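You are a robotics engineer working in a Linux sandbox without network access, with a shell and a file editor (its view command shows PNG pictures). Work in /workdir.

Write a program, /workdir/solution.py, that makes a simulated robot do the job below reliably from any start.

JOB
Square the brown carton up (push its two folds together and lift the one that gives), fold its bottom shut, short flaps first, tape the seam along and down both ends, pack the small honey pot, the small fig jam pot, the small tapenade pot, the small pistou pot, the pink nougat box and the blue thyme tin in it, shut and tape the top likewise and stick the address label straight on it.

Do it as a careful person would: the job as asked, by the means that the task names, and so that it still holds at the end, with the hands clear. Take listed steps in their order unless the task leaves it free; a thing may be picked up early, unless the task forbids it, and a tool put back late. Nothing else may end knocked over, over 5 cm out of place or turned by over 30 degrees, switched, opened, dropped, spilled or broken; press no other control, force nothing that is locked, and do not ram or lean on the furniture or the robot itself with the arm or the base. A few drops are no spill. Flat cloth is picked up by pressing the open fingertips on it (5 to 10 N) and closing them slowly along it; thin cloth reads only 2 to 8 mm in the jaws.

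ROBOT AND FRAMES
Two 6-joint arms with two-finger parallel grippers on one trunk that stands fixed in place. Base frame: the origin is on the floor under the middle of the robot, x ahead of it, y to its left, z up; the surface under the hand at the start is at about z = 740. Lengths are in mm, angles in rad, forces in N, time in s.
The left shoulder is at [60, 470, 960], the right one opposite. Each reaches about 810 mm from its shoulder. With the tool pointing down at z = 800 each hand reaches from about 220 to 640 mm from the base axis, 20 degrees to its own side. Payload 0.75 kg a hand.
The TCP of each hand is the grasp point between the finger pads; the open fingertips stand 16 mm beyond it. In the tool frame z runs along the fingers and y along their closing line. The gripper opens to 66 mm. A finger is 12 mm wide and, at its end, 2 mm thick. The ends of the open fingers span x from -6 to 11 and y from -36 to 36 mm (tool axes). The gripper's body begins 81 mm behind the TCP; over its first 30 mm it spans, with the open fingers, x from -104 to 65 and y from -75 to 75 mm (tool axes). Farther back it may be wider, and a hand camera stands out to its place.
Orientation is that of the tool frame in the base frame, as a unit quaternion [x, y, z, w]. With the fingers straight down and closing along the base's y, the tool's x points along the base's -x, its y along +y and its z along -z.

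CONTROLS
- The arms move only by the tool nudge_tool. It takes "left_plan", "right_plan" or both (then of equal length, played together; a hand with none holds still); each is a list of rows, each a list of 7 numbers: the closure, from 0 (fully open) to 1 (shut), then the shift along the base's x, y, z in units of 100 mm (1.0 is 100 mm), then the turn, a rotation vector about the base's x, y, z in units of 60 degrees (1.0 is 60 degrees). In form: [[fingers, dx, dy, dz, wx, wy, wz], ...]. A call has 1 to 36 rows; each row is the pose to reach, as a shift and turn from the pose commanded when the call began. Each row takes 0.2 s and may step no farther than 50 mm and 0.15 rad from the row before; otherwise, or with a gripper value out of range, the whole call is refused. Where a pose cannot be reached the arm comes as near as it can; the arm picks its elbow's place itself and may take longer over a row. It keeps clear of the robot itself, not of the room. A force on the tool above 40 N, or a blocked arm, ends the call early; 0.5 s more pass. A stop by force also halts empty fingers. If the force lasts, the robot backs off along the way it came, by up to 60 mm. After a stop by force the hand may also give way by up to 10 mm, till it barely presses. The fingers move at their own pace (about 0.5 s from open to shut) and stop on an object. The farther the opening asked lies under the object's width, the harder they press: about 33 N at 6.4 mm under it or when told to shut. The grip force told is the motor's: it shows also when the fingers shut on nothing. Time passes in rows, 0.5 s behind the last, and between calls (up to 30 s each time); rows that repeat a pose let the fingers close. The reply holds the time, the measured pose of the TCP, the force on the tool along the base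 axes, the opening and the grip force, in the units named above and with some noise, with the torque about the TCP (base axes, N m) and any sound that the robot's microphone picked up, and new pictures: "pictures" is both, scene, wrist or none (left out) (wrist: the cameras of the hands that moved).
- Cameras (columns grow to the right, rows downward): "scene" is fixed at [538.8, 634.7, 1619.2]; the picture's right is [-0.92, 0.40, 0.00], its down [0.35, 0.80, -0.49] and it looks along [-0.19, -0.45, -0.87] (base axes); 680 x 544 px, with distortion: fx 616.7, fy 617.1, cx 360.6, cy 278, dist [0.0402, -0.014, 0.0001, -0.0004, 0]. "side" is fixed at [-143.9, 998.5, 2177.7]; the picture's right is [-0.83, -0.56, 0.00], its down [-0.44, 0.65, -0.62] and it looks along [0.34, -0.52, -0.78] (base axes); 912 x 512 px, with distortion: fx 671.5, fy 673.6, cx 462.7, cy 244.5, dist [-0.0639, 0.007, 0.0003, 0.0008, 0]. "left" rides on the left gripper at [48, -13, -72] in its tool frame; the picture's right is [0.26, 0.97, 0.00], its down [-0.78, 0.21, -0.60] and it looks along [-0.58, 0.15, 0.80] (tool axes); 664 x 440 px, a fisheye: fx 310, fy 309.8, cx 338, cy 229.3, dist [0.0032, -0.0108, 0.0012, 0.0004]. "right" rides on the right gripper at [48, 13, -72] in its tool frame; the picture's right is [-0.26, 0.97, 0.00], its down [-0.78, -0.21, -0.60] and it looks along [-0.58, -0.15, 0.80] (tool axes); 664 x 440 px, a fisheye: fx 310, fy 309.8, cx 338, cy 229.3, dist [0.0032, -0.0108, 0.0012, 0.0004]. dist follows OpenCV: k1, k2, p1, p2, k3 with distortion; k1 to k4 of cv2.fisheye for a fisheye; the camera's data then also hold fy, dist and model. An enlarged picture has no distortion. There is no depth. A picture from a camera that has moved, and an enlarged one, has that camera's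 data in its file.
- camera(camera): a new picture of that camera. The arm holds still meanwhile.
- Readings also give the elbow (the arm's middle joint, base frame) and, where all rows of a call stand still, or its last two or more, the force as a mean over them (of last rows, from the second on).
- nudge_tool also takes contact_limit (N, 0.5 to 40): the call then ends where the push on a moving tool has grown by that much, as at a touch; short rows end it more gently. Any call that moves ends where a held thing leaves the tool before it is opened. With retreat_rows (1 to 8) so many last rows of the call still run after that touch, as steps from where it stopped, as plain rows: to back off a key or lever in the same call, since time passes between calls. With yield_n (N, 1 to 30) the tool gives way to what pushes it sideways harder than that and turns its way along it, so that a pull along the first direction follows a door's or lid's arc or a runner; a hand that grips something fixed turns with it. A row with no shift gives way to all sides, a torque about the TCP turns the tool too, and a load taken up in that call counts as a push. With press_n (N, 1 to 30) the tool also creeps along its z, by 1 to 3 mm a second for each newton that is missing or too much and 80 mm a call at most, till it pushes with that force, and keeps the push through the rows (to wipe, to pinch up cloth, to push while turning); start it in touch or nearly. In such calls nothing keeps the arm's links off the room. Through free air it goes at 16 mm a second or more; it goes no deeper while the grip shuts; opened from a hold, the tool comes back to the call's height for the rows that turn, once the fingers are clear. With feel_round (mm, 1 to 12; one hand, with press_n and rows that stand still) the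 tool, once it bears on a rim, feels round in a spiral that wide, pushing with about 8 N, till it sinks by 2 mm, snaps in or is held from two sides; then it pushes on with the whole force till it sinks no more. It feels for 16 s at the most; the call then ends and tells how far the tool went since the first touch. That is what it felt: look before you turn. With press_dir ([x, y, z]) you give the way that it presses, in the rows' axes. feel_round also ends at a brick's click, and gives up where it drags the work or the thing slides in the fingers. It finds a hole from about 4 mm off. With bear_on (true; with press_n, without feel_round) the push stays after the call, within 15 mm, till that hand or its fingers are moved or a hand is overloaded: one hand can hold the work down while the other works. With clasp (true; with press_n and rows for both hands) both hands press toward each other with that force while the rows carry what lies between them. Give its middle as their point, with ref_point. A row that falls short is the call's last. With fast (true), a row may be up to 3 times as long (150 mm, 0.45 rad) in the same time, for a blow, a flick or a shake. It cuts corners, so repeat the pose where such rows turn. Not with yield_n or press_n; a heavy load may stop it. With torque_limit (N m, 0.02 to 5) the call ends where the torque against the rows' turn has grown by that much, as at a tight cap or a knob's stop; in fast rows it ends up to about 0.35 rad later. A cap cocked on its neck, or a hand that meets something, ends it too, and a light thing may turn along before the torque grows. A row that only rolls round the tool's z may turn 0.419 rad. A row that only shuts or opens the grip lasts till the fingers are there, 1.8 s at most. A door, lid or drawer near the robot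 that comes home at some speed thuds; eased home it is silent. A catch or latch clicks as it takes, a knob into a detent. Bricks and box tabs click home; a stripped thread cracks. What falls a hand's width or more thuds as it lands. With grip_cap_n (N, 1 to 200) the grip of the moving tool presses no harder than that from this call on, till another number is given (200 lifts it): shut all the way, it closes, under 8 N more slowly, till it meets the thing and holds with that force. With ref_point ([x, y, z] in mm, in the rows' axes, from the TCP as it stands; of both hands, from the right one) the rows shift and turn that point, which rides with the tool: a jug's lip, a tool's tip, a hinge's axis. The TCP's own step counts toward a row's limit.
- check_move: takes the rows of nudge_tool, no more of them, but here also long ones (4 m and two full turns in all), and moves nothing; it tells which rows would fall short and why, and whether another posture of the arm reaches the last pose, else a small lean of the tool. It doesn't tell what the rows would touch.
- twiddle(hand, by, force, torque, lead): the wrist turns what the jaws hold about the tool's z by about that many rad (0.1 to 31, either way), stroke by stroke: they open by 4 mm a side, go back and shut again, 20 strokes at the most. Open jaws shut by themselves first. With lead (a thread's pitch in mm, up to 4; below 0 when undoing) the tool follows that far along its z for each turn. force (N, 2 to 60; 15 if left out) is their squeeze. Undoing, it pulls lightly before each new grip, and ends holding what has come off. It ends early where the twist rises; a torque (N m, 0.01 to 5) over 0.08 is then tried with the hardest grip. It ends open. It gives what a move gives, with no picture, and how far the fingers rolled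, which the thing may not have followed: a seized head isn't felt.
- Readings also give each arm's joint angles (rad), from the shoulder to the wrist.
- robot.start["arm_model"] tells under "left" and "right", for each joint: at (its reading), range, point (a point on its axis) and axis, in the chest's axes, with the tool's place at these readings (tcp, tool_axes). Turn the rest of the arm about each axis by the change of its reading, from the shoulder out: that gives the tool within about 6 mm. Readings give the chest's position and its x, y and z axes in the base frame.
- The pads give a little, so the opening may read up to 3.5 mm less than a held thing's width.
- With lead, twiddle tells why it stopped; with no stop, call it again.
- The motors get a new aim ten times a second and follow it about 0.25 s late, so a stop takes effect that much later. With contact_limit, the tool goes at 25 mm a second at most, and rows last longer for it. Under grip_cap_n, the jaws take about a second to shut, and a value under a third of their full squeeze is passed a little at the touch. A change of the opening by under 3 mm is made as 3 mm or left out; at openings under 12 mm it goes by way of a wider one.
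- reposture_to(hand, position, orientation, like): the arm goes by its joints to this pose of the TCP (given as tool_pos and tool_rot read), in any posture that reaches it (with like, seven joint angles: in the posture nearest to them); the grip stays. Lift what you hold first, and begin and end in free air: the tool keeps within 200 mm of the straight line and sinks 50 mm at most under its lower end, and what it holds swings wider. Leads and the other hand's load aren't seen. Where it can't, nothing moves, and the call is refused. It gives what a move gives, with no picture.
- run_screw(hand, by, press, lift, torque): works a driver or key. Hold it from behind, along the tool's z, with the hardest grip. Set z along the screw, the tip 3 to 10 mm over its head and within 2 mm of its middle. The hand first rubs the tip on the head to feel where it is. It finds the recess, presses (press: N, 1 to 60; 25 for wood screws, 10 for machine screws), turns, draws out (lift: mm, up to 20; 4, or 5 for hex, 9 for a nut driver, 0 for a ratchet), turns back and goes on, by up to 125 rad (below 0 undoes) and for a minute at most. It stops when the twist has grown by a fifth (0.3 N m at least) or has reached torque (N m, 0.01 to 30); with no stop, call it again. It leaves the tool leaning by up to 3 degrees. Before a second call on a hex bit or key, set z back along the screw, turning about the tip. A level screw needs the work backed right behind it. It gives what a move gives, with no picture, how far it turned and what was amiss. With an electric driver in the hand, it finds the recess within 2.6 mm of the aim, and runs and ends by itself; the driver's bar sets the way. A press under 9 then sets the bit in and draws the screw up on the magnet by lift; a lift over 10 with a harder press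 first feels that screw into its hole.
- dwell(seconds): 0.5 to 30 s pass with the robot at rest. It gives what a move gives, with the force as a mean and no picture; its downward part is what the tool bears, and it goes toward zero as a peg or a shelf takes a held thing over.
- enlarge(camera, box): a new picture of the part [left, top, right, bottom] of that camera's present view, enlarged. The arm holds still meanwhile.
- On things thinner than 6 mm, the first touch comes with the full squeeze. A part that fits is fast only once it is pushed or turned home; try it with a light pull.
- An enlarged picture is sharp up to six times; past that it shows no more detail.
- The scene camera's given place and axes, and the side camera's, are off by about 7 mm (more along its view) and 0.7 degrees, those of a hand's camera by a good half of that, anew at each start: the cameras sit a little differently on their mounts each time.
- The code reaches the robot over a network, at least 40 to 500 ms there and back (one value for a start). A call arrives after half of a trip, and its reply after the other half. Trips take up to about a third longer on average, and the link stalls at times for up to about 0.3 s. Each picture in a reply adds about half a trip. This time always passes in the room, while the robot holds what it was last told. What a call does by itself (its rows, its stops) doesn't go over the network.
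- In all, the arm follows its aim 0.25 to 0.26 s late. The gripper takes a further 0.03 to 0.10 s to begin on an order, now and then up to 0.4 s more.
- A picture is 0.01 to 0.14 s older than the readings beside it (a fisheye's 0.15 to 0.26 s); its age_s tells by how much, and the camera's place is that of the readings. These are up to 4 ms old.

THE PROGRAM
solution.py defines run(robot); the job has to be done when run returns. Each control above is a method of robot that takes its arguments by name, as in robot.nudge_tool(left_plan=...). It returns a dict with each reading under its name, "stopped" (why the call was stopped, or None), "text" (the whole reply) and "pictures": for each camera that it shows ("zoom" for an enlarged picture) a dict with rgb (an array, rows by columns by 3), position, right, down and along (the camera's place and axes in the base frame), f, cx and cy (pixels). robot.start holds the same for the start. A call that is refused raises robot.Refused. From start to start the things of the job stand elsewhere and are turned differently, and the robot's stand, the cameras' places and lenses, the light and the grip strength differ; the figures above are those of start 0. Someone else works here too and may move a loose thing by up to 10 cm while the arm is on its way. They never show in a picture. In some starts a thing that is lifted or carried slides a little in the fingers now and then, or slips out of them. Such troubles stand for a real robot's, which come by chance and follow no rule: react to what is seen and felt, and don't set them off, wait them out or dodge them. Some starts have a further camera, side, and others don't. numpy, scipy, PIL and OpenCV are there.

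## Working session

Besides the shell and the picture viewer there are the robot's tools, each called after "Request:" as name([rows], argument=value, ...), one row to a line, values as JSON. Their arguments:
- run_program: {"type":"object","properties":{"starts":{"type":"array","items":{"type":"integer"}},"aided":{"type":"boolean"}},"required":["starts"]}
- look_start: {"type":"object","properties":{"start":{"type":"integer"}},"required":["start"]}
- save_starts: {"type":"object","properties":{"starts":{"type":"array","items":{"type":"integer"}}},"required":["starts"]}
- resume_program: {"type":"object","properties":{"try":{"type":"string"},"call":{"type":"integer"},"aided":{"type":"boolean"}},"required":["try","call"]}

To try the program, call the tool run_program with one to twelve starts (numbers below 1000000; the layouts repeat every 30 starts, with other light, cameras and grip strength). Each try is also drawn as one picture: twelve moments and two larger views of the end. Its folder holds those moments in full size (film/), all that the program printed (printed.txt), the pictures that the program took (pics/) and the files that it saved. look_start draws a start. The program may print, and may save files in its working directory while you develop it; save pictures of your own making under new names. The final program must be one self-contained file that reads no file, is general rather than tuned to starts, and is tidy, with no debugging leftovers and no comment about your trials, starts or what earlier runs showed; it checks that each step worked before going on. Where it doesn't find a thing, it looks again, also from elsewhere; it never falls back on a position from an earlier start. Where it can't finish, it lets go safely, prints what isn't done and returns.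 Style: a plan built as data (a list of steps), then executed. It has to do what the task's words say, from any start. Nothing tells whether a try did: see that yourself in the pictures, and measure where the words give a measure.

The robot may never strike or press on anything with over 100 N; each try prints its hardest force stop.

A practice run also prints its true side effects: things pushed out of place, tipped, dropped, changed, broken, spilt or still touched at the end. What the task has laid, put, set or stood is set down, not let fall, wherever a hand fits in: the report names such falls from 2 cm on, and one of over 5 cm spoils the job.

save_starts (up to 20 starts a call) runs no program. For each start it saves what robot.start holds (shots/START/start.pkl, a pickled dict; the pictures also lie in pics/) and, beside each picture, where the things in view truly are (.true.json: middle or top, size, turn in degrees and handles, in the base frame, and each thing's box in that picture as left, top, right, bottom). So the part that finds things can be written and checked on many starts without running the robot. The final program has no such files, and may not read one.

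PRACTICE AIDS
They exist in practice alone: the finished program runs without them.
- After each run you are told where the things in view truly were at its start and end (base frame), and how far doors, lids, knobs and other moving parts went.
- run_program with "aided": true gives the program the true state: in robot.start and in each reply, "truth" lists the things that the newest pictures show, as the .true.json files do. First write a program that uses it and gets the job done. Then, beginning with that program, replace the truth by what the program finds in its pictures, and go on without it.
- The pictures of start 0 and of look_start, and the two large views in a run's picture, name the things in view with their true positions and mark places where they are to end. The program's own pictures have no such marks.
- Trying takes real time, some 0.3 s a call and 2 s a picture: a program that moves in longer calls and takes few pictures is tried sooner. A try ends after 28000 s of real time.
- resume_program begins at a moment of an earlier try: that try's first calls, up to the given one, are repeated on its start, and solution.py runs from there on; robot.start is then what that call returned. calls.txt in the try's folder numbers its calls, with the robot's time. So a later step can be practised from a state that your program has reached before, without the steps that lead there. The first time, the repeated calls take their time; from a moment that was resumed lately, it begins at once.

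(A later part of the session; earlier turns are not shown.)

View /workdir/v/a.png

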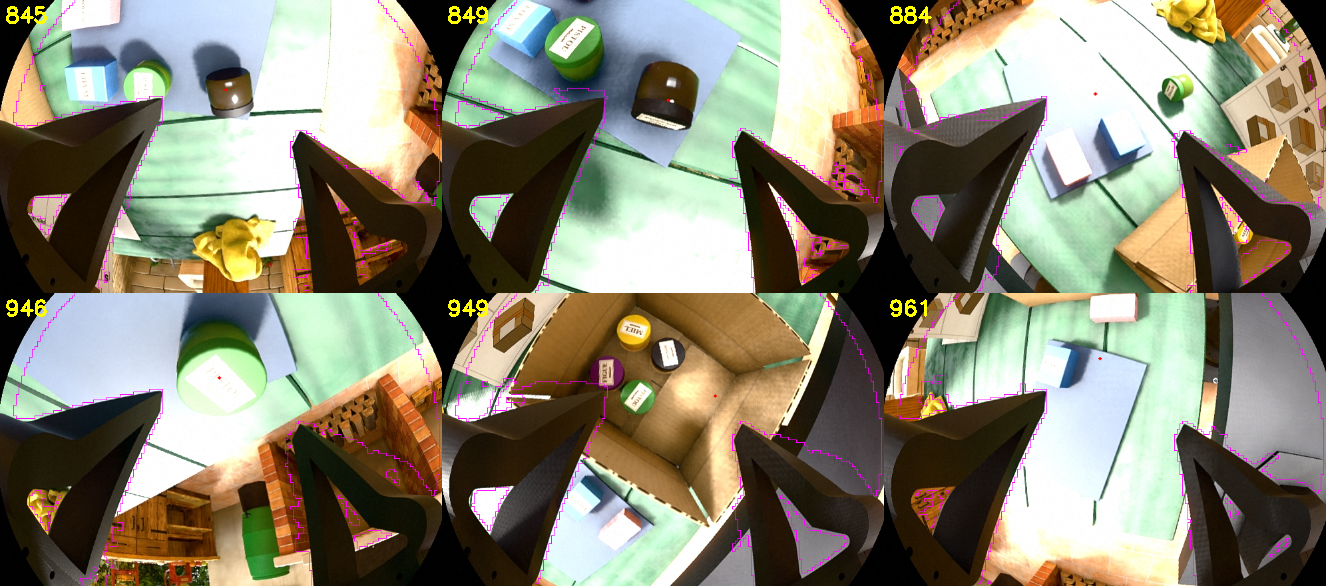

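```bash
cd /workdir; ls; wc -l lib/*.py; cat exp/over.py | head -80; cat mk3.sh
```

```text
burnt0.pkl
burnt1.pkl
cal1.py
cal2.py
dev.py
dry.py
dry2.py
dry3.py
exp
fr1.py
fr2.py
fr3.py
goods0.pkl
goods1.pkl
gv.pkl
k.py
lay.py
lib
mk.sh
mk2.sh
mk3.sh
mont.py
mv.py
off.py
old
pics
pr.sh
runs
shots
solution.py
src
st.py
start0
sub.py
t0.log
t1.log
t1.py
t10.py
t100.py
t101.py
t102.py
t103.py
t104.py
t105.py
t106.py
t107.py
t108.py
t109.py
t11.py
t110.py
t111.py
t112.py
t113.py
t114.py
t115.py
t116.py
t117.py
t118.py
t119.py
t12.py
t120.py
t121.py
t122.py
t123.py
t124.py
t125.py
t126.py
t127.py
t128.py
t13.py
t14.py
t15.py
t16.py
t17.py
t18.py
t19.py
t2.py
t20.py
t21.py
t22.py
t23.py
t24.py
t25.py
t3.py
t30.py
t31.py
t32.py
t32_1.py
t32_3.py
t33.py
t34.py
t35.py
t36.py
t37.py
t38.py
t39.py
t4.py
t40.py
t41.py
t42.py
t43.py
t44.py
t45.py
t46.py
t47.py
t48.py
t49.py
t5.py
t50.py
t51.py
t52.py
t53.py
t54.py
t55.py
t56.py
t57.py
t58.py
t59.py
t6.py
t60.py
t61.py
t62.py
t63.py
t64.py
t65.py
t66.py
t67.py
t68.py
t69.py
t7.py
t70.py
t71.py
t72.pkl
t72.py
t72.txt
t73.py
t74.pkl
t74.py
t75.py
t76.py
t77.pkl
t77.py
t78.py
t79.py
t8.py
t80.py
t81.py
t82.py
t83.py
t84.py
t85.py
t86.py
t87.py
t88.py
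t89.py
t9.py
t90.py
t91.py
t92.py
t93.py
t94.py
t95.py
t96.py
t97.py
t98.py
t99.py
tr.py
v
vv.py
    97 lib/a_geo.py
   194 lib/b_arm.py
   165 lib/c_rig.py
    91 lib/d_things.py
   184 lib/e_sight.py
   374 lib/e_view.py
   227 lib/f_eyes.py
   740 lib/g_job.py
    42 lib/h_plan.py
    10 lib/i_run.py
   158 lib/z_dev.py
  2282 total
SEED=2
# practice only: let the good go at a row of the carry
DROPS = {n: int(r) for n, r in zip(GOODS, np.random.default_rng(SEED).integers(11, 16, 6))}
_go = Dev.go
def tell(s, name):
    t = [t for n, t in s.known.items() if n.endswith(name)][0]; return f"{I(t['centre'])}t{t.get('tilt')}"
def go(s, *a, **k):
    arm, name = s.arms['left'], PLAN[s.step][2].get('name')
    if name and arm.load and DROPS.get(name) and isinstance(k.get('left'), list) and len(k['left']) == 6 and not DRY:
        n = DROPS.pop(name); rows = Job.rows(s, {'left': k['left']}, 25, 6)['left'][:n]
        _go(s, left=[(p, R, g if j < n - 2 else .1, f) for j, (p, R, g, f) in enumerate(rows)], step=26, turn=6.1, limits={'grip_cap_n': 200})
        s.call('dwell', seconds=2); arm.unload(); raise Trouble(f'dropped {tell(s, name)}')
    return _go(s, *a, **k)
Dev.go = go
def turn_over(s, name):
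    print('\n TURN', tell(s, name), end=' '); Job.turn_over(s, name); print('->', tell(s, name), I(10 * s.tops[name]), f'#{s.n}')
Dev.turn_over = turn_over
def resting_place(s, name, m, b, a, t):
    r = Job.resting_place(s, name, m, b, a, t); print(f'grip{I(10 * b[:, 2])}>{I(10 * (r[1] @ a)[:, 2])} e{s.ease_with(name, s.reach_for(m, b)):.2f}/{s.ease_with(name, s.carrying(m, b, r[0], r[1] @ a)[1:]):.2f}', end=' '); return r
Dev.resting_place = resting_place
#!/bin/bash
# mk3.sh LAST [run call start] : dev build into solution.py (extra overrides from exp/over.py)
cd /workdir; cat lib/[a-y]_*.py lib/z_dev.py > solution.py
python3 - "$1" "$2" "$3" "$4" >> solution.py <<'P'
import sys,pickle,glob
print('DRY=False; LAST=%s'%sys.argv[1])
if not sys.argv[2]: print('STATE=None')
else:
    d=glob.glob('runs/%03d_start%s'%(int(sys.argv[2]),sys.argv[4]))[0]
    print('STATE=pickle.loads(%r)'%pickle.load(open(d+'/states.pkl','rb'))[int(sys.argv[3])])
P
[ -f exp/over.py ] && cat exp/over.py >> solution.py
true
```

```bash
cd /workdir; diff -rq old/lib101 lib; diff -rq old/lib114 lib; diff -u old/lib101/g_job.py lib/g_job.py | head -500
```

```text
Files old/lib101/a_geo.py and lib/a_geo.py differ
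Files old/lib101/c_rig.py and lib/c_rig.py differ
Files old/lib101/d_things.py and lib/d_things.py differ
Files old/lib101/e_sight.py and lib/e_sight.py differ
Files old/lib101/e_view.py and lib/e_view.py differ
Files old/lib101/f_eyes.py and lib/f_eyes.py differ
Files old/lib101/g_job.py and lib/g_job.py differ
Files old/lib101/h_plan.py and lib/h_plan.py differ
Files old/lib101/z_dev.py and lib/z_dev.py differ
--- old/lib101/g_job.py	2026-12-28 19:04:15.648895799 +0000
+++ lib/g_job.py	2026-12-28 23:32:24.690566240 +0000
@@ -6,6 +6,7 @@
 GUN_CREEP = vec(8, 0, 0)  # how far the gun works its way out of the grip while taping
 LANDING, TOP_END = 91, 93  # how far from the seam's middle the roller comes down on it and leaves it
 LEG_START, LEG_END, LEG_PRESS = 25, 53, 5.6  # the roller's way on an end wall, below its height on the seam, and its push
+TURNING_PITCHES = [(41, -49), (-49, 41), (41, 41), (-49, -49), (20, 20), (0, 0), (-25, -25)]  # of a hand that takes a thing up and sets it down
 LABEL_ASIDE = 38  # from the seam to the label's middle
 
 
@@ -221,7 +222,9 @@
         self.see_carton(hand)
 
     def shove(self, hand, place, slope):
-        """Push the carton sideways to a place, and then away from the robot if it has come too near."""
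+        """Push the carton sideways to a place, unless it is there, and then away from the robot if it has come too near."""
+        if norm(self.carton.middle[:2] - place) < 20 and self.carton.middle[0] > place[0] - 12:
+            return
         self.park([OTHER[hand]])
         self.push(hand, hand, place, slope)
         if self.carton.middle[0] < place[0] - 9:
@@ -490,10 +493,121 @@
 
     def pack(self, name, spot, grips):
         """Set one of the goods on a spot of the carton's floor. Grips are the ways the hand can stand there: yaw, pitch, lean."""
-        end, span = self.carton.at(*spot, CARD / 2 - SHORT_RIM), 120 if name in self.packed else 30
-        if name not in self.packed:
-            self.fetch(name, end, grips)
-        self.packed[name] = self.find(f'the packed {name}', lambda view: place_good(view, name, end, span, end[2]), 'left', self.carton.middle, 110, 82, 300)
+        end = self.carton.at(*spot, CARD / 2 - SHORT_RIM)
+
+        def see_inside(span):
+            self.find(f'the packed {name}', lambda view: place_good(view, name, end, span, end[2]), 'left', self.carton.middle, 110, 82, 300)
+
+        if name in self.packed:
+            with suppress(Trouble):
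+                return see_inside(120)
+            self.packed.remove(name)
+        self.fetch(name, end, grips)
+        see_inside(30)
+
+    def grasp(self, name, width, skin):
+        """Shut the left hand gently on one of the goods, which has this width between the fingers and these points on its skin."""
+        arm = self.arms['left']
+        if self.lag('left')[2] > 7:
+            raise Trouble(f'the fingers did not get round the {name}')
+        self.go(left=(None, None, 1), hold=5, limits={'grip_cap_n': 12})
+        if abs(arm.gap - width + 2) > 6:
+            self.release(width + 17)
+            raise Trouble(f'the hand missed the {name}')
+        self.things.pop(name, None)
+        arm.cargo, arm.load = (skin - arm.goal[0]) @ arm.goal[1], (.1, 16 * Z)
+
+    def release(self, gap):
+        self.arms['left'].unload()
+        self.go(left=(None, None, max(0, 1 - gap / 66)), hold=3, limits={'grip_cap_n': 200})
+
+    def reach_for(self, middle, R):
+        """The left hand before and at one of the goods."""
+        return [tip_at(middle + 8 * R[:, 2] + back, R) for back in (25 * Z - 60 * R[:, 2], 0)]
+
+    def carrying(self, middle, before, end, after):
+        """The left hand's way with one of the goods, from where it takes it up to where it sets it down."""
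+        (above, down), (over, put), turn = self.reach_for(middle, before), self.reach_for(end, after), logm(after @ before.T)
+        return [down, above, *[(above[0] + t * (over[0] - above[0]) + 25 * Z, expm(t * turn) @ before) for t in np.linspace(0, 1, 7)], over, put]
+
+    def ease_with(self, name, way):
+        """How well the open left hand follows a way to or with one of the goods, keeping well off the carton's flaps."""
+        flaps = box((-LONG - 12, -WIDE - 12, RIM), (LONG + 12, WIDE + 12, RIM + FLAP + 8), self.carton.middle, self.carton.axes)
+        return self.ease('left', [(*w[:2], 0) for w in way], [name, 'board'], [flaps])
+
+    def turning_grip(self, name, middle, lying):
+        """The best grip to turn one of the goods toward upright, or just to move it if there is no room for that:
+        its worth, the hand's axes as it takes it up and as it sets it down, the width between the fingers, and the thing's new axes."""
+        size, picks = GOODS[name], []
+        is_round = size is POT and abs(lying[2, 2]) > .5
+        for turn, k, side in product(range(0, 90, 15) if is_round else (0, -15, 15), range(3), (1, -1)):
+            axes = rot(Z, turn) @ lying
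+            for pitches in TURNING_PITCHES * int(size[k] < 50 and abs(axes[2, k]) < .5):
+                before, after = (aim(-Z, side * np.cross(axes[:, k], Z)) @ rot(Y, pitch) for pitch in pitches)
+                turned = after @ before.T @ axes
+                gain = .06 * turned[2, 2] - .03 * abs(turned[2, 1]) * (size is not POT)
+                cost = abs(pitches[1]) / 10000 + abs(turn) / 400 * (not is_round)
+                picks.append((self.ease_with(name, self.reach_for(middle, before)) + gain - cost, before, after, size[k], turned))
+        return max(picks, key=lambda pick: pick[0])
+
+    def resting_place(self, name, middle, before, after, turned):
+        """Where such a grip sets one of the goods down, and its turn about the vertical: on the board if it is upright then,
+        else on the part of the table where the hand can lean in the most ways, so that it can be turned further."""
+        def free(spots, *but):
+            return list(spots[np.min([box_distance(spots, b) for b in self.obstacles(but=('table', name, *but))], 0) > 42])
+
+        def ways(spot):
+            return sum(self.ease_with(name, self.reach_for(spot, aim(-Z, out) @ rot(Y, pitch))) > -.02 for out in RING[::3] for pitch in (41, 0, -49))
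+
+        def worth(end, yaw):
+            further = .08 if self.on_board(end) else self.turning_grip(name, end, yaw @ turned)[0] / 2
+            return self.ease_with(name, self.carrying(middle, before, end, yaw @ after)[1:]) + further
+
+        height = abs(turned[2]) @ GOODS[name] / 2 - 3
+        spots = sorted(free(np.array([vec(x, y, TABLE + height) for x in range(350, 591, 30) for y in range(270, 541, 30)])), key=ways)[-2:]
+        if turned[2, 2] > .5:
+            spots += free(np.array([vec(*spot, BOARD + height) for spot in self.spots]), 'board')
+        return max(((spot, rot(Z, yaw)) for spot in spots for yaw in range(0, 360, 30)), key=lambda put: worth(*put))
+
+    def turn_over(self, name):
+        """Move one of the goods from where it lies to a better place, turning it toward upright on the way."""
+        arm, size, seen = self.arms['left'], GOODS[name], self.see_fallen(name)
+        for _ in range(3):
+            middle, lying = seen
+            self.things[name], self.tops[name] = [(middle, lying, size / 2)], lying[:, 2]
+            _, before, after, width, turned = self.turning_grip(name, middle, lying)
+            end, yaw = self.resting_place(name, middle, before, after, turned)
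+            self.travel('left', *[(*w[:2], 0) for w in self.carrying(middle, before, end, yaw @ after)[1:]])
+            self.settle('left')
+            seen = self.fallen_in(self.view('left'), name, middle, 40) or seen
+            if norm(seen[0] - middle) < 15 and abs(np.diag(seen[1].T @ lying))[2 * (size is POT):].min() > .97:
+                break
+        else:
+            raise Trouble(f'it is not clear how the {name} lies')
+        way = self.carrying(seen[0], before, end, yaw @ after)
+        self.go(left=way[1::-1], step=8)
+        self.grasp(name, width, box_skin((seen[0], lying, .45 * size), 15))
+        try:
+            self.go(left=way[1:-1], step=20)
+            self.settle('left')
+            self.go(left=way[-1], step=8)
+        except Trouble:
+            if arm.load:
+                self.go(left=way[np.argmin([norm(w[0] - arm.goal[0]) for w in way])::-1], step=15)
+            raise
+        finally:
+            self.release(66)
+        self.goods[name], self.things[name], self.tops[name] = end * [1, 1, 0], [(end, yaw @ turned, size / 2)], yaw @ turned[:, 2]
+        self.go(left=way[-2], step=15)
+
+    def stand_up(self, name):
+        """The place of one of the goods. If it is not seen standing on the board, it is sought and turned till it does."""
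+        for _ in range(6):
+            with suppress(Trouble):
+                if self.tops[name][2] > .5 and self.on_board(self.see_good(name, self.goods[name], 300)):
+                    return self.goods[name]
+            self.turn_over(name)
+        raise Trouble(f'the {name} does not stand up')
 
     def fetch(self, name, end, grips):
         arm, carton, size = self.arms['left'], self.carton, GOODS[name]
@@ -511,11 +625,14 @@
             return [hand(start, axes, grip, up, closed) for up, closed in ((60, closure(17)), (40, None), (0, None), (60, None))] + [
                 hand(start + t * (end - start), rot(Z, back * t) @ axes, grip, 205) for t in np.linspace(np.clip(clear, 0, .5), 1, 4)]
 
-        place = self.see_good(name, self.goods[name], 300)
+        place = self.stand_up(name)
         options = [(turn, rot(Z, yaw) @ aim(-Z, X) @ rot(Y, pitch) @ rot(X, lean), k) for k, (yaw, pitch, lean) in enumerate(grips)
                    for turn in range(0, 360, 20 if size is POT else 180)]
         turn, grip, _ = max(options, key=lambda o: self.ease('left', way(place, *o[:2]), [name, 'board']) - abs(wrap(place[2] + o[0])) / 20000 - .03 * o[2])
         above, hover, *rest = way(place, turn, grip)
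+        if self.ease('left', [above, rest[0]], [name, 'board']) < -.16:
+            self.turn_over(name)
+            raise Trouble(f'the {name} stood too near other things')
         self.travel('left', above, *rest, hand(end, carton.axes, grip))
         self.go(left=hover, step=15)
         self.settle('left')
@@ -528,14 +645,7 @@
         place = vec(*seen[:2], place[2] + wrap(seen[2] - place[2], 180))
         _, hover, down, *carry = way(place, turn, grip)
         self.go(left=[hover, down], step=8)
-        if self.lag('left')[2] > 7:
-            raise Trouble(f'the fingers did not get round the {name}')
-        self.go(left=(None, None, 1), hold=5, limits={'grip_cap_n': 12})
-        if abs(arm.gap - size[1] + 2) > 6:
-            self.go(left=(None, None, closure(17)), hold=2, limits={'grip_cap_n': 200})
-            raise Trouble(f'the hand missed the {name}')
-        del self.things[name]
-        arm.cargo, arm.load = (box_skin(good_box(name, place), 15) - down[0]) @ down[1], (.1, 16 * Z)
+        self.grasp(name, size[1], box_skin(good_box(name, place), 15))
         inside = (arm.skin(arm.follow([*carry, hand(end, carton.axes, grip)], arm.q)[-1:], size[1] + 8)[0] - carton.middle) @ carton.axes
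         inside = inside[inside[:, 2] < RIM + FLAP]
         middle = end - carton.axes @ ((inside.min(0) + inside.max(0)) / 2 * [1, 1, 0])
@@ -551,13 +661,12 @@
             if arm.load:
                 back = carry[:1] + [w for w in carry[1:] if norm((w[0] - down[0])[:2]) < norm((here - down[0])[:2])]
                 self.go(left=[(vec(*here[:2], back[-1][0][2]), None), *back[::-1], down], step=15)
-            elif abs(here[1] - carton.middle[1]) < WIDE:
-                self.packed[name] = end
-            arm.unload()
-            self.go(left=(None, None, closure(12)), hold=3, limits={'grip_cap_n': 200})
+            elif abs(here[1] - carton.middle[1]) < WIDE + 40:
+                self.packed.add(name)
+            self.release(size[1] + 12)
             raise
         arm.unload()
-        self.packed[name] = end
+        self.packed.add(name)
         self.go(left=hand(end, carton.axes, grip, -3, closure(9)), hold=3)
         self.go(left=[hand(p, carton.axes, grip, up) for p, up in ((end, 40), (middle, 56), (middle, 205))], step=15, limits={'grip_cap_n': 200})
 
```

```bash
cd /workdir
cat lib/e_view.py
```

```text
# ---------------------------------------------------------------- the carton in a picture

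def card_edges(carton):
    """Points on the rims of both faces of every piece of card: the piece's number, and place, along and outward in its own axes."""
    pieces, parts = [], []
    for k, (_, _, (x, y, z)) in enumerate(carton.boxes()):
        for face in (-z, z):
            parts.append(rectangle(x, y, face, 11))
            parts[-1][2, :, 2] = np.sign(face)
            pieces += [k] * parts[-1].shape[1]
    return np.array(pieces), np.concatenate(parts, 1)


def placed(boxes, pieces, edges):
    """Such edges in the base frame."""
    middles, axes = (np.array([b[k] for b in boxes])[pieces] for k in (0, 1))
    out = np.einsum('nij,knj->kni', axes, edges)
    out[0] += middles
    return out


def outline(view, boxes, pieces, edges):
    """Which of the edges show as a piece's contour, the ways outward from them, and which of them have no card behind them."""
    eye, (points, along, corner) = view.camera[0], placed(boxes, pieces, edges)
    out = unit(np.cross(points - eye, along))
    out *= np.sign((out * corner).sum(1))[:, None]
    own = placed(boxes, pieces, edges[[0, 2]] * [[[1, 1, 1]], [[0, 0, 1]]])[1]
    contour = ((out * own).sum(1) > 0) & ((out * (corner - own)).sum(1) > 0)
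    behind = np.min([cast(eye, unit(points + d * out - eye), boxes) for d in (1, 5)], 0) - norm(points - eye)
    seen = contour & (behind > 25)
    return seen, np.stack([points, along, out])[:, seen], np.isinf(behind[seen])


def card_colour(view, boxes):
    """A likeness for card in this picture's light, taken from where the boxes are expected."""
    uv = view.project(np.vstack([box_skin((middle, axes, .8 * half)) for middle, axes, half in boxes]))
    rgb = sample(view.rgb, uv)
    hue, saturation, _ = hsv(np.vstack([rgb[brown(rgb) * sample(view.free, uv) > .9], [190, 150, 100]]))
    (reddest, usual), palest = np.percentile(hue, (20, 50)), np.percentile(saturation, 20)

    def like(rgb):
        hue, saturation, value = hsv(rgb)
        return ramp(hue - reddest, -6, -2.5) * ramp(hue - usual, 26, 14) * ramp(saturation / palest, .5, .75) * ramp(value, 15, 30)

    return like


def fit_carton(view, carton, like, reaches):
    """Move the carton and its open flaps until its contours lie on those in the picture. Gives it and the share that does."""
    pieces, edges = card_edges(carton)
    loose, shares = [name for name in FLAPS if carton.flaps[name] != 90], []
    slack = 4 if carton.lower == 0 and carton.axes[2, 2] < .5 else 1

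    def make(x):
        return carton.but(carton.middle[:2] + x[:2], rot(Z, x[2]) @ carton.axes, x[3], **dict(zip(loose, x[4:])))

    def measure(x, reach):
        seen, shown, outer = outline(view, make(x).boxes(), pieces, edges)
        shares.append(Match(view, shown[:, outer], like, reach).share)
        use = outer | (reach < 9)
        match, use = Match(view, shown[:, use], like, reach), np.flatnonzero(seen)[use]
        return lambda x: match.misfit(placed(make(x).boxes(), pieces[use], edges[:1, use])[0])

    x = vec(0, 0, 0, carton.skew, *[carton.flaps[name] for name in loose])
    x = refine(x, vec(20, 20, 8, slack, *[2] * len(loose)), measure, reaches, x * [1, 1, 1, slack > 1, *[1] * len(loose)])
    return make(x), shares[-1]


def flap_angle(view, carton, like, name):
    """A flap's angle: the given one, unless its contour is missing there and clear at another."""
    pieces, edges = card_edges(carton)
    own = (pieces == 4 + 2 * FLAPS.index(name)) & (edges[0, :, 1] > -FLAP / 2)

    def fit(angle):
        match = Match(view, outline(view, carton.but(**{name: angle}).boxes(), pieces[own], edges[:, own])[1], like, 3)
        return match.hits / max(match.count, 8), angle

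    share, angle = fit(carton.flaps[name])
    if angle == 90 or share > .25:
        return angle
    return max([(.6, angle)] + [fit(a) for a in np.arange(-20, 85, 1.5)])[1]


def match_carton(view, carton):
    """Such a fit after a search for the carton's place and its flaps' angles."""
    reaches, like = (22, 16, 11, 8, 6, 4, 3, 3), card_colour(view, carton.boxes())
    best, share = fit_carton(view, carton, like, reaches)
    if share < .74:
        _, edges, outer = outline(view, carton.boxes(), *card_edges(carton))
        edges = edges[:, outer]
        edges[0, :, :2] -= carton.middle[:2]
        place = search(view, edges, like, vec(*carton.middle[:2], 0), (110, 110, 24), 14)
        other, other_share = fit_carton(view, carton.but(place, rot(Z, place[2]) @ carton.axes), like, reaches)
        best = other if other_share > share + .1 else best
    return fit_carton(view, best.but(**{name: flap_angle(view, best, like, name) for name in FLAPS}), like, reaches[3:])


def place_carton(view, expected, guesses):
    """The carton as the picture shows it: as expected, unless another guess fits clearly better. None if it is not seen clearly."""
    best, share = match_carton(view, expected)
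    for guess in guesses:
        other, other_share = match_carton(view, guess)
        if other_share > share + .08:
            best, share = other, other_share
    return best if share > .74 else None


# ---------------------------------------------------------------- the flat carton and the tape gun in a picture

def match_edges(view, edges, like, place, span, width):
    """The share of a thing's edges that is found, and its place near the given one. The edges are a function of the place."""
    def measure(x, reach):
        own = edges(x)
        matches.append(Match(view, moved(own, x), like, reach))
        return lambda x: matches[-1].misfit(moved(own, x)[0])

    matches = []
    found = refine(search(view, edges(place), like, place, span, width), vec(15, 15, 8), measure, (16, 12, 8, 6, 4, 3, 3))
    return matches[-1].share * (matches[-1].count > 25), found


def fit_edges(*args):
    share, found = match_edges(*args)
    return found if share > .62 else None


def place_flat(view, place):
    return fit_edges(view, lambda _: FLAT_EDGES, card_colour(view, flat_boxes(place)), place, (110, 110, 30), 14)


def contour(eye, corners):
    """The edge points of a convex body's outline as seen from an eye."""
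    middle = corners.mean(0)
    seen = (corners - eye) @ aim(middle - eye, X + Y)
    hull = corners[cv2.convexHull(np.float32(1000 * seen[:, :2] / seen[:, 2:]), returnPoints=False)[:, 0]]
    parts = []
    for a, b in zip(hull, np.roll(hull, -1, 0)):
        count = round(norm(b - a) / 5)
        for p in a + np.outer((np.arange(count) + .5) / max(count, 1), b - a):
            out = unit(np.cross(p - eye, b - a))
            parts.append([p, unit(b - a), out * np.sign(out @ (p - middle))])
    return np.stack(parts, 1)


def red(rgb):
    hue, saturation, value = hsv(rgb)
    return ramp(abs(hue + 2), 22, 14) * ramp(saturation, .08, .2) * ramp(value, 25, 45)


GUN_RED = [np.array([(x, 33 + y * a, GUN_LEVEL + z * b) for x in (-292, -165.7) for y, z in ((11, 12), (8.6, 17.9), (2.8, 20.3))
                     for a in (-1, 1) for b in (-1, 1)]), RING * 37.8 + vec(-105.7, 60, GUN_LEVEL + 26.8)]


def place_gun(view, place, span):
    """The gun's place, from its red handle and hub."""
    def edges(place):
        origin, axes = frame(place, 0)
        return np.concatenate([contour((view.camera[0] - origin) @ axes, part) for part in GUN_RED], 1)

    return fit_edges(view, edges, red, place, span, 7)


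# ---------------------------------------------------------------- the goods, by the labels on their tops, and the address label

def colours(rgb):
    """Red against green, yellow against blue and, counting less, brightness; a change of light only shifts these."""
    return np.log(rgb + 12) @ np.float32([[1, .5, .2], [-1, .5, .2], [0, -1, .2]])


def label_fits(view, place, level, span, half, ground, contrast, pixel, step):
    """Search a level plane for a white rectangle on a ground whose colour differs from it by this contrast.
    Gives the best separate fits as (correlation, place)."""
    size = norm(vec(*half)) + 18
    r, n = int(size / pixel), int(span[0] / pixel)
    x, y = np.meshgrid(*[np.arange(-n - r, n + r + 1) * pixel] * 2)
    uv = view.project(np.stack([x + place[0], y + place[1], 0 * x + level], -1))
    blur = pixel * view.focus[0] / norm(view.camera[0] - vec(*place[:2], level)) / 3
    rgb = cv2.morphologyEx(sample(cv2.GaussianBlur(view.rgb, (0, 0), blur), uv), cv2.MORPH_CLOSE, np.ones((int(2.3 / pixel + .5) * 2 + 1,) * 2))
    free, image = sample(view.free, uv), colours(rgb)
    layers = [free * layer for layer in (1, image @ np.float32(unit(contrast)), (image ** 2).sum(-1), *np.moveaxis(image, -1, 0))]
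    x, y = (a[n:n + 2 * r + 1, n:n + 2 * r + 1] for a in (x, y))
    turns, scores = place[2] + np.arange(-span[2], span[2] + .1, step), []
    for turn in turns:
        u, v = x * cos(turn) + y * sin(turn), y * cos(turn) - x * sin(turn)
        label = np.float32(ramp(np.maximum(abs(u) - half[0], abs(v) - half[1]), pixel, -pixel))
        mask = np.maximum(label, np.float32(ramp(ground(u, v), 0, -2 * pixel)))
        area, total, squares, *sums = (cv2.matchTemplate(layer, mask, cv2.TM_CCORR) + 1e-3 for layer in layers)
        inner, inner_total = (cv2.matchTemplate(layer, label, cv2.TM_CCORR) for layer in layers[:2])
        spread = np.maximum(squares - sum(s * s for s in sums) / area, 0) + mask.sum() * .02 ** 2
        scores.append((total * inner / area - inner_total) * np.sqrt(abs(area) / mask.sum() / spread / np.maximum(inner - inner ** 2 / area, 1)))
    best, turn = np.max(scores, 0), turns[np.argmax(scores, 0)]
    peaks = np.argwhere(best == cv2.dilate(best, np.ones((r, r))))
    return sorted(((best[j, i], (place[0] + (i - n) * pixel, place[1] + (j - n) * pixel, turn[j, i])) for j, i in peaks), reverse=True)


def find_labels(view, place, level, span, half, ground, contrast, count):
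    """The likeliest places of such a label, searched coarsely and then finely."""
    pixel = np.sqrt(norm(vec(*half))) / 2.4
    return [label_fits(view, rough, level, (2 * pixel, 2 * pixel, 9), half, ground, contrast, pixel / 3.5, 1.5)[0]
            for _, rough in label_fits(view, place, level, span, half, ground, contrast, pixel, 9)[:count]]


LID_CONTRAST = {'honey pot': (9, 138, -29), 'fig jam pot': (49, -32, -38), 'tapenade pot': (7, 3, -73), 'pistou pot': (-49, 25, -40),
                'nougat box': (18, 4, -6), 'thyme tin': (-31, -47, -13)}
LID_LABEL = {'nougat box': (14, 18), 'thyme tin': (12.5, 20)}
PALE = ('honey pot', 'nougat box')  # their tops burn out in strong light
# Each one's hue, the tolerance on it, and how vivid it is at least; the tapenade pot is dark, and its lid grey.
BODY_COLOUR = {'honey pot': (47, 14, .07), 'fig jam pot': (-38, 28, .13), 'tapenade pot': (20, 45, 0),
               'pistou pot': (96, 24, .3), 'nougat box': (-8, 22, .07), 'thyme tin': (-158, 20, .24)}


def own_colour(name, rgb):
    (hue, saturation, value), (middle, tolerance, least) = hsv(rgb), BODY_COLOUR[name]
    near = ramp(abs(wrap(hue - middle)) - tolerance, 6, 0)
    if least:
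        return near * ramp(saturation * np.sqrt(value / 255) - least, -.04, 0)
    grey = ramp(saturation, .3, .15) * ramp((rgb[..., 2] - rgb[..., 0]) / (value + 30), .13, .08)
    return np.maximum(near, grey) * ramp(value, 150, 120)


def burnt(rgb):
    return .8 * ramp(rgb.min(-1), 225, 245)


def paper(rgb):
    return .7 * ramp(rgb[..., 0] - rgb.max(-1), -14, -5) * ramp(rgb.min(-1) / (rgb.max(-1) + 30), .55, .75)


def place_body(view, name, place, span, foot, attitudes, white):
    """The middle and the axes of one of the goods, by its outline. It rests at this height in one of these attitudes,
    and shows its own colour and this kind of white."""
    size = GOODS[name]
    corners = POT_SKIN if size is POT else np.array([*product((-.5, .5), repeat=3)]) * size

    def like(rgb):
        return np.maximum(own_colour(name, rgb), white(rgb))

    def fit(attitude, turn):
        def edges(x):
            return contour((view.camera[0] - frame(x, 0)[0]) @ rot(Z, x[2]), corners @ attitude.T + height * Z)

        height = foot + abs(attitude[2]) @ size / 2
        share, found = match_edges(view, edges, like, vec(*place[:2], turn), (span, span, 0), 7)
        points, _, out = moved(edges(found), found)
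        coloured = own_colour(name, sample(view.rgb, view.project(points - 2.5 * out))).mean() > .2
        return share * (coloured or span <= 30), vec(*found[:2], height), rot(Z, found[2]) @ attitude

    share, *pose = max((fit(attitude, turn) for attitude in attitudes for turn in range(0, 180, 180 if size is POT and attitude is EYE3 else 15)),
                       key=lambda option: option[0])
    return pose if share > .62 else None


def place_burnt(view, name, place, span, foot):
    """The place of one of the goods that stands upright, in light that burns its top out."""
    pose = place_body(view, name, place, span, foot, [EYE3], burnt)
    if pose is None or np.median(sample(view.rgb[..., :2].min(-1), view.project(pose[0] + GOODS[name] * Z / 2 + 18 * RING))) < 225:
        return None
    return vec(*pose[0][:2], heading(pose[1][:, 0]))


def place_good(view, name, place, span, foot):
    """The place of one of the goods that stands at this height; a pot has no heading."""
    size, half, contrast = GOODS[name], LID_LABEL.get(name, (18.5, 10.5)), LID_CONTRAST[name]
    x, y = size[:2] / 2
    rim, edge = np.stack([RING * 23.7, RING]) if size is POT else rectangle(x, y, 0, 5)[[0, 2]], rectangle(*half, 0, 3)[[0, 2]]
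    edge = edge[:, edge[1, :, int(size is POT)] != 0]

    def top(u, v):
        return np.hypot(u, v) - 23 if size is POT else np.maximum(abs(u) - x, abs(v) - y) + 1

    def end_step(origin, axes):
        """The lesser step in colour at the two ends of a lid's label; the label on a pot's side has none."""
        points = np.array([[[(end * u, v, 0) for v in range(-6, 7, 2)] for end in (-1, 1)] for u in (16.5, 21.3)])
        label, ground = colours(sample(view.rgb, view.project(origin + points @ axes.T))) @ unit(contrast)
        return np.median(ground - label, 1).min()

    def judge(score, found):
        """The correlation, marked down unless a rim lies all round, the label is white, and the top's colour begins at its edges."""
        origin, axes = frame(found, foot + size[2])
        uv = [view.project(origin + (points + d * out) @ axes.T) for points, out in (rim, edge) for d in (-3.3, 3.3)]
        inside, outside, label, ground = (colours(sample(view.rgb, p)) for p in uv)
        tint, steps, agreement = np.median(label, 0), (ground - label) @ unit(contrast), unit(ground - label + 1e-6) @ unit(contrast)
        if name in PALE and (own_colour(name, sample(view.rgb, uv[3])).mean() < .2 or np.percentile(steps, 20) < .0009 * norm(vec(*contrast))):
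            return 0
        if size is POT and end_step(origin, axes) < .13 * np.median(steps):
            return 0
        return score * (ramp(np.percentile(norm(inside - outside), 25), .04, .12) * ramp(np.percentile(agreement, 20), .5, .94)
                        * ramp(abs(tint[0] - .07), .33, .21) * ramp(abs(tint[1] - .2), .45, .3) * ramp(sample(view.free, uv[0]).mean(), .5, .8))

    fits = find_labels(view, vec(*place[:2], 0), foot + size[2], (span, span, 90), half, top, contrast, 2 + span // 50)
    score, found = max((judge(*fit), fit[1]) for fit in fits)
    if score < (.38 if span > 50 else .3):
        found = place_burnt(view, name, place, span, foot) if name in PALE else None
    return None if found is None else vec(*found[:2], wrap(found[2], 180) * (size is not POT))


def place_fallen(view, name, place, span, foot, lid):
    """The middle and the axes of one of the goods that may lie any way up. On its side, a pot's top is its lighter end,
    and the top of the others is taken to face toward lid."""
    size, place = GOODS[name], vec(*place[:2], 0)
    ball = contour(view.camera[0] - place, 24 * RING[::3] @ aim(view.camera[0] - place - foot * Z, X + Y).T + (foot + 20) * Z)
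    for _ in range(1 + span // 100):
        rough = search(view, ball, lambda rgb: own_colour(name, rgb), place, (span, span, 0), 10)
        if pose := place_body(view, name, rough, 40, foot, [EYE3, rot(Y, 90), rot(X, 90)][:2 if size is POT else 3], paper):
            break
        view.hide(view.covered([box((-30, -30, 0), (30, 30, 40), *frame(rough, foot))]))
    else:
        return None
    middle, axes = pose
    if axes[2, 2] > .5:
        lid = -Z if place_good(view, name, middle, 30, foot) is None else Z
    elif size is POT:
        arc = middle + 23.5 * RING[np.arange(-5, 6)] @ aim(axes[:, 2], view.camera[0] - middle).T
        lid = sum(end * np.median(sample(view.rgb, view.project(arc + 17 * end)).sum(-1)) for end in (axes[:, 2], -axes[:, 2]))
    return middle, axes @ rot(Y, 180 * (axes[:, 2] @ lid < 0))


def place_label(view, place, span, level=LABEL_TOP):
    """The address label's place at a level: where a rectangle of its size is whiter inside than outside all along its rim."""
    rim = rectangle(*LABEL_HALF, level, 7)
    white = np.log(cv2.morphologyEx(view.rgb[..., 2], cv2.MORPH_CLOSE, np.ones((5, 5))) + 12)
    white[view.free < .5] = np.nan

    def steps(turn, shifts, width):
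        points, _, out = rim @ rot(Z, turn).T
        inside, outside = (sample(white, view.project(points + s * width * out + shifts)) for s in (-1, 1))
        return np.nan_to_num(inside - outside)

    for width, enough in ((6, .08), (2.5, .15), (1.2, .3)):
        shifts, turns = places(place, span, [.7 * width] * 3)
        scores = np.array([np.tanh(steps(turn, shifts, width) / enough).mean(1) for turn in turns])
        k, n = np.unravel_index(scores.argmax(), scores.shape)
        place, span = vec(*shifts[n, 0, :2], turns[k]), [1.3 * width] * 3
    return place if (steps(turns[k], shifts[n], 3.5) > .06).mean() > .77 else None


# ---------------------------------------------------------------- the tape

def roller_aside(view, carton, x, z, expected):
    """How far the gun's roller, z above the carton, lies beside the seam, by its black rim; as expected if that is not seen."""
    arc = np.array([(-12.3 * cos(a), -25, RIM + 2 + ROLLER + z + 12.3 * sin(a)) for a in range(-32, 65, 8)])
    grid = np.stack(np.meshgrid(x + np.arange(-14, 14.1, .7), np.arange(-45, 40, .7), 0), -1).reshape(-1, 1, 3)
    light = np.log(view.rgb[..., 0] + 12)
    inner, rim, outer = (sample(light, view.project(carton.middle + (grid + arc + y * Y) @ carton.axes.T)) for y in (3.5, 0, -4))
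    score = np.clip(np.minimum(inner, outer) - rim, -.2, .8).mean(1)
    return grid[score.argmax(), 0, 1] if score.max() > .25 else expected


def top_aside(view, carton):
    """How far the carton's top lies to the left of its expected place, by its right edge; 0 if that is not seen."""
    edge, shifts = np.array([vec(x, -WIDE - CARD / 2, RIM + 2) for x in range(-60, 81, 10)]), np.arange(-36, 37)
    uv = view.project(carton.middle + (edge + shifts[:, None, None] * Y) @ carton.axes.T)
    card = card_colour(view, carton.boxes())(sample(view.rgb, uv)).mean(1)
    steps = card[8:] - card[:-8]
    return np.average(shifts[4:-4], weights=np.maximum(steps - .8 * steps.max(), 0)) if steps.max() > .5 else 0


def is_taped(view, carton, part):
    """True if both edges of a strip of tape are seen all along the seam, or well down the near or the far wall; else None."""
    if part == 'seam':
        line, facing = [vec(x, 0, RIM + 2) for x in range(-80, 81, 10)], Z
    else:
        facing = X if part == 'far' else -X
        line = [(LONG + CARD) * facing + (RIM - z) * Z for z in range(8, 37, 4)]
    if unit(view.camera[0] - carton.at(*line[0])) @ carton.axes @ facing < .12:
        return None
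    uv = view.project(carton.middle + (np.array(line)[:, None] + np.outer(np.arange(-47, 48), Y)) @ carton.axes.T)
    image, free = cv2.blur(colours(sample(view.rgb, uv))[..., :2], (5, 1)), sample(view.free, uv)
    step = (image[:, 8:] - image[:, :-8]) * (free[:, 8:] * free[:, :-8])[..., None]
    edges = np.sqrt(np.maximum(-(step[:, :-48] * step[:, 48:]).sum(-1), 0))
    strip = cv2.dilate(edges, np.ones((1, 9)))[:, np.minimum(edges, .15).sum(0).argmax()]
    return True if (strip < .045).sum() <= (part == 'seam') else None
```

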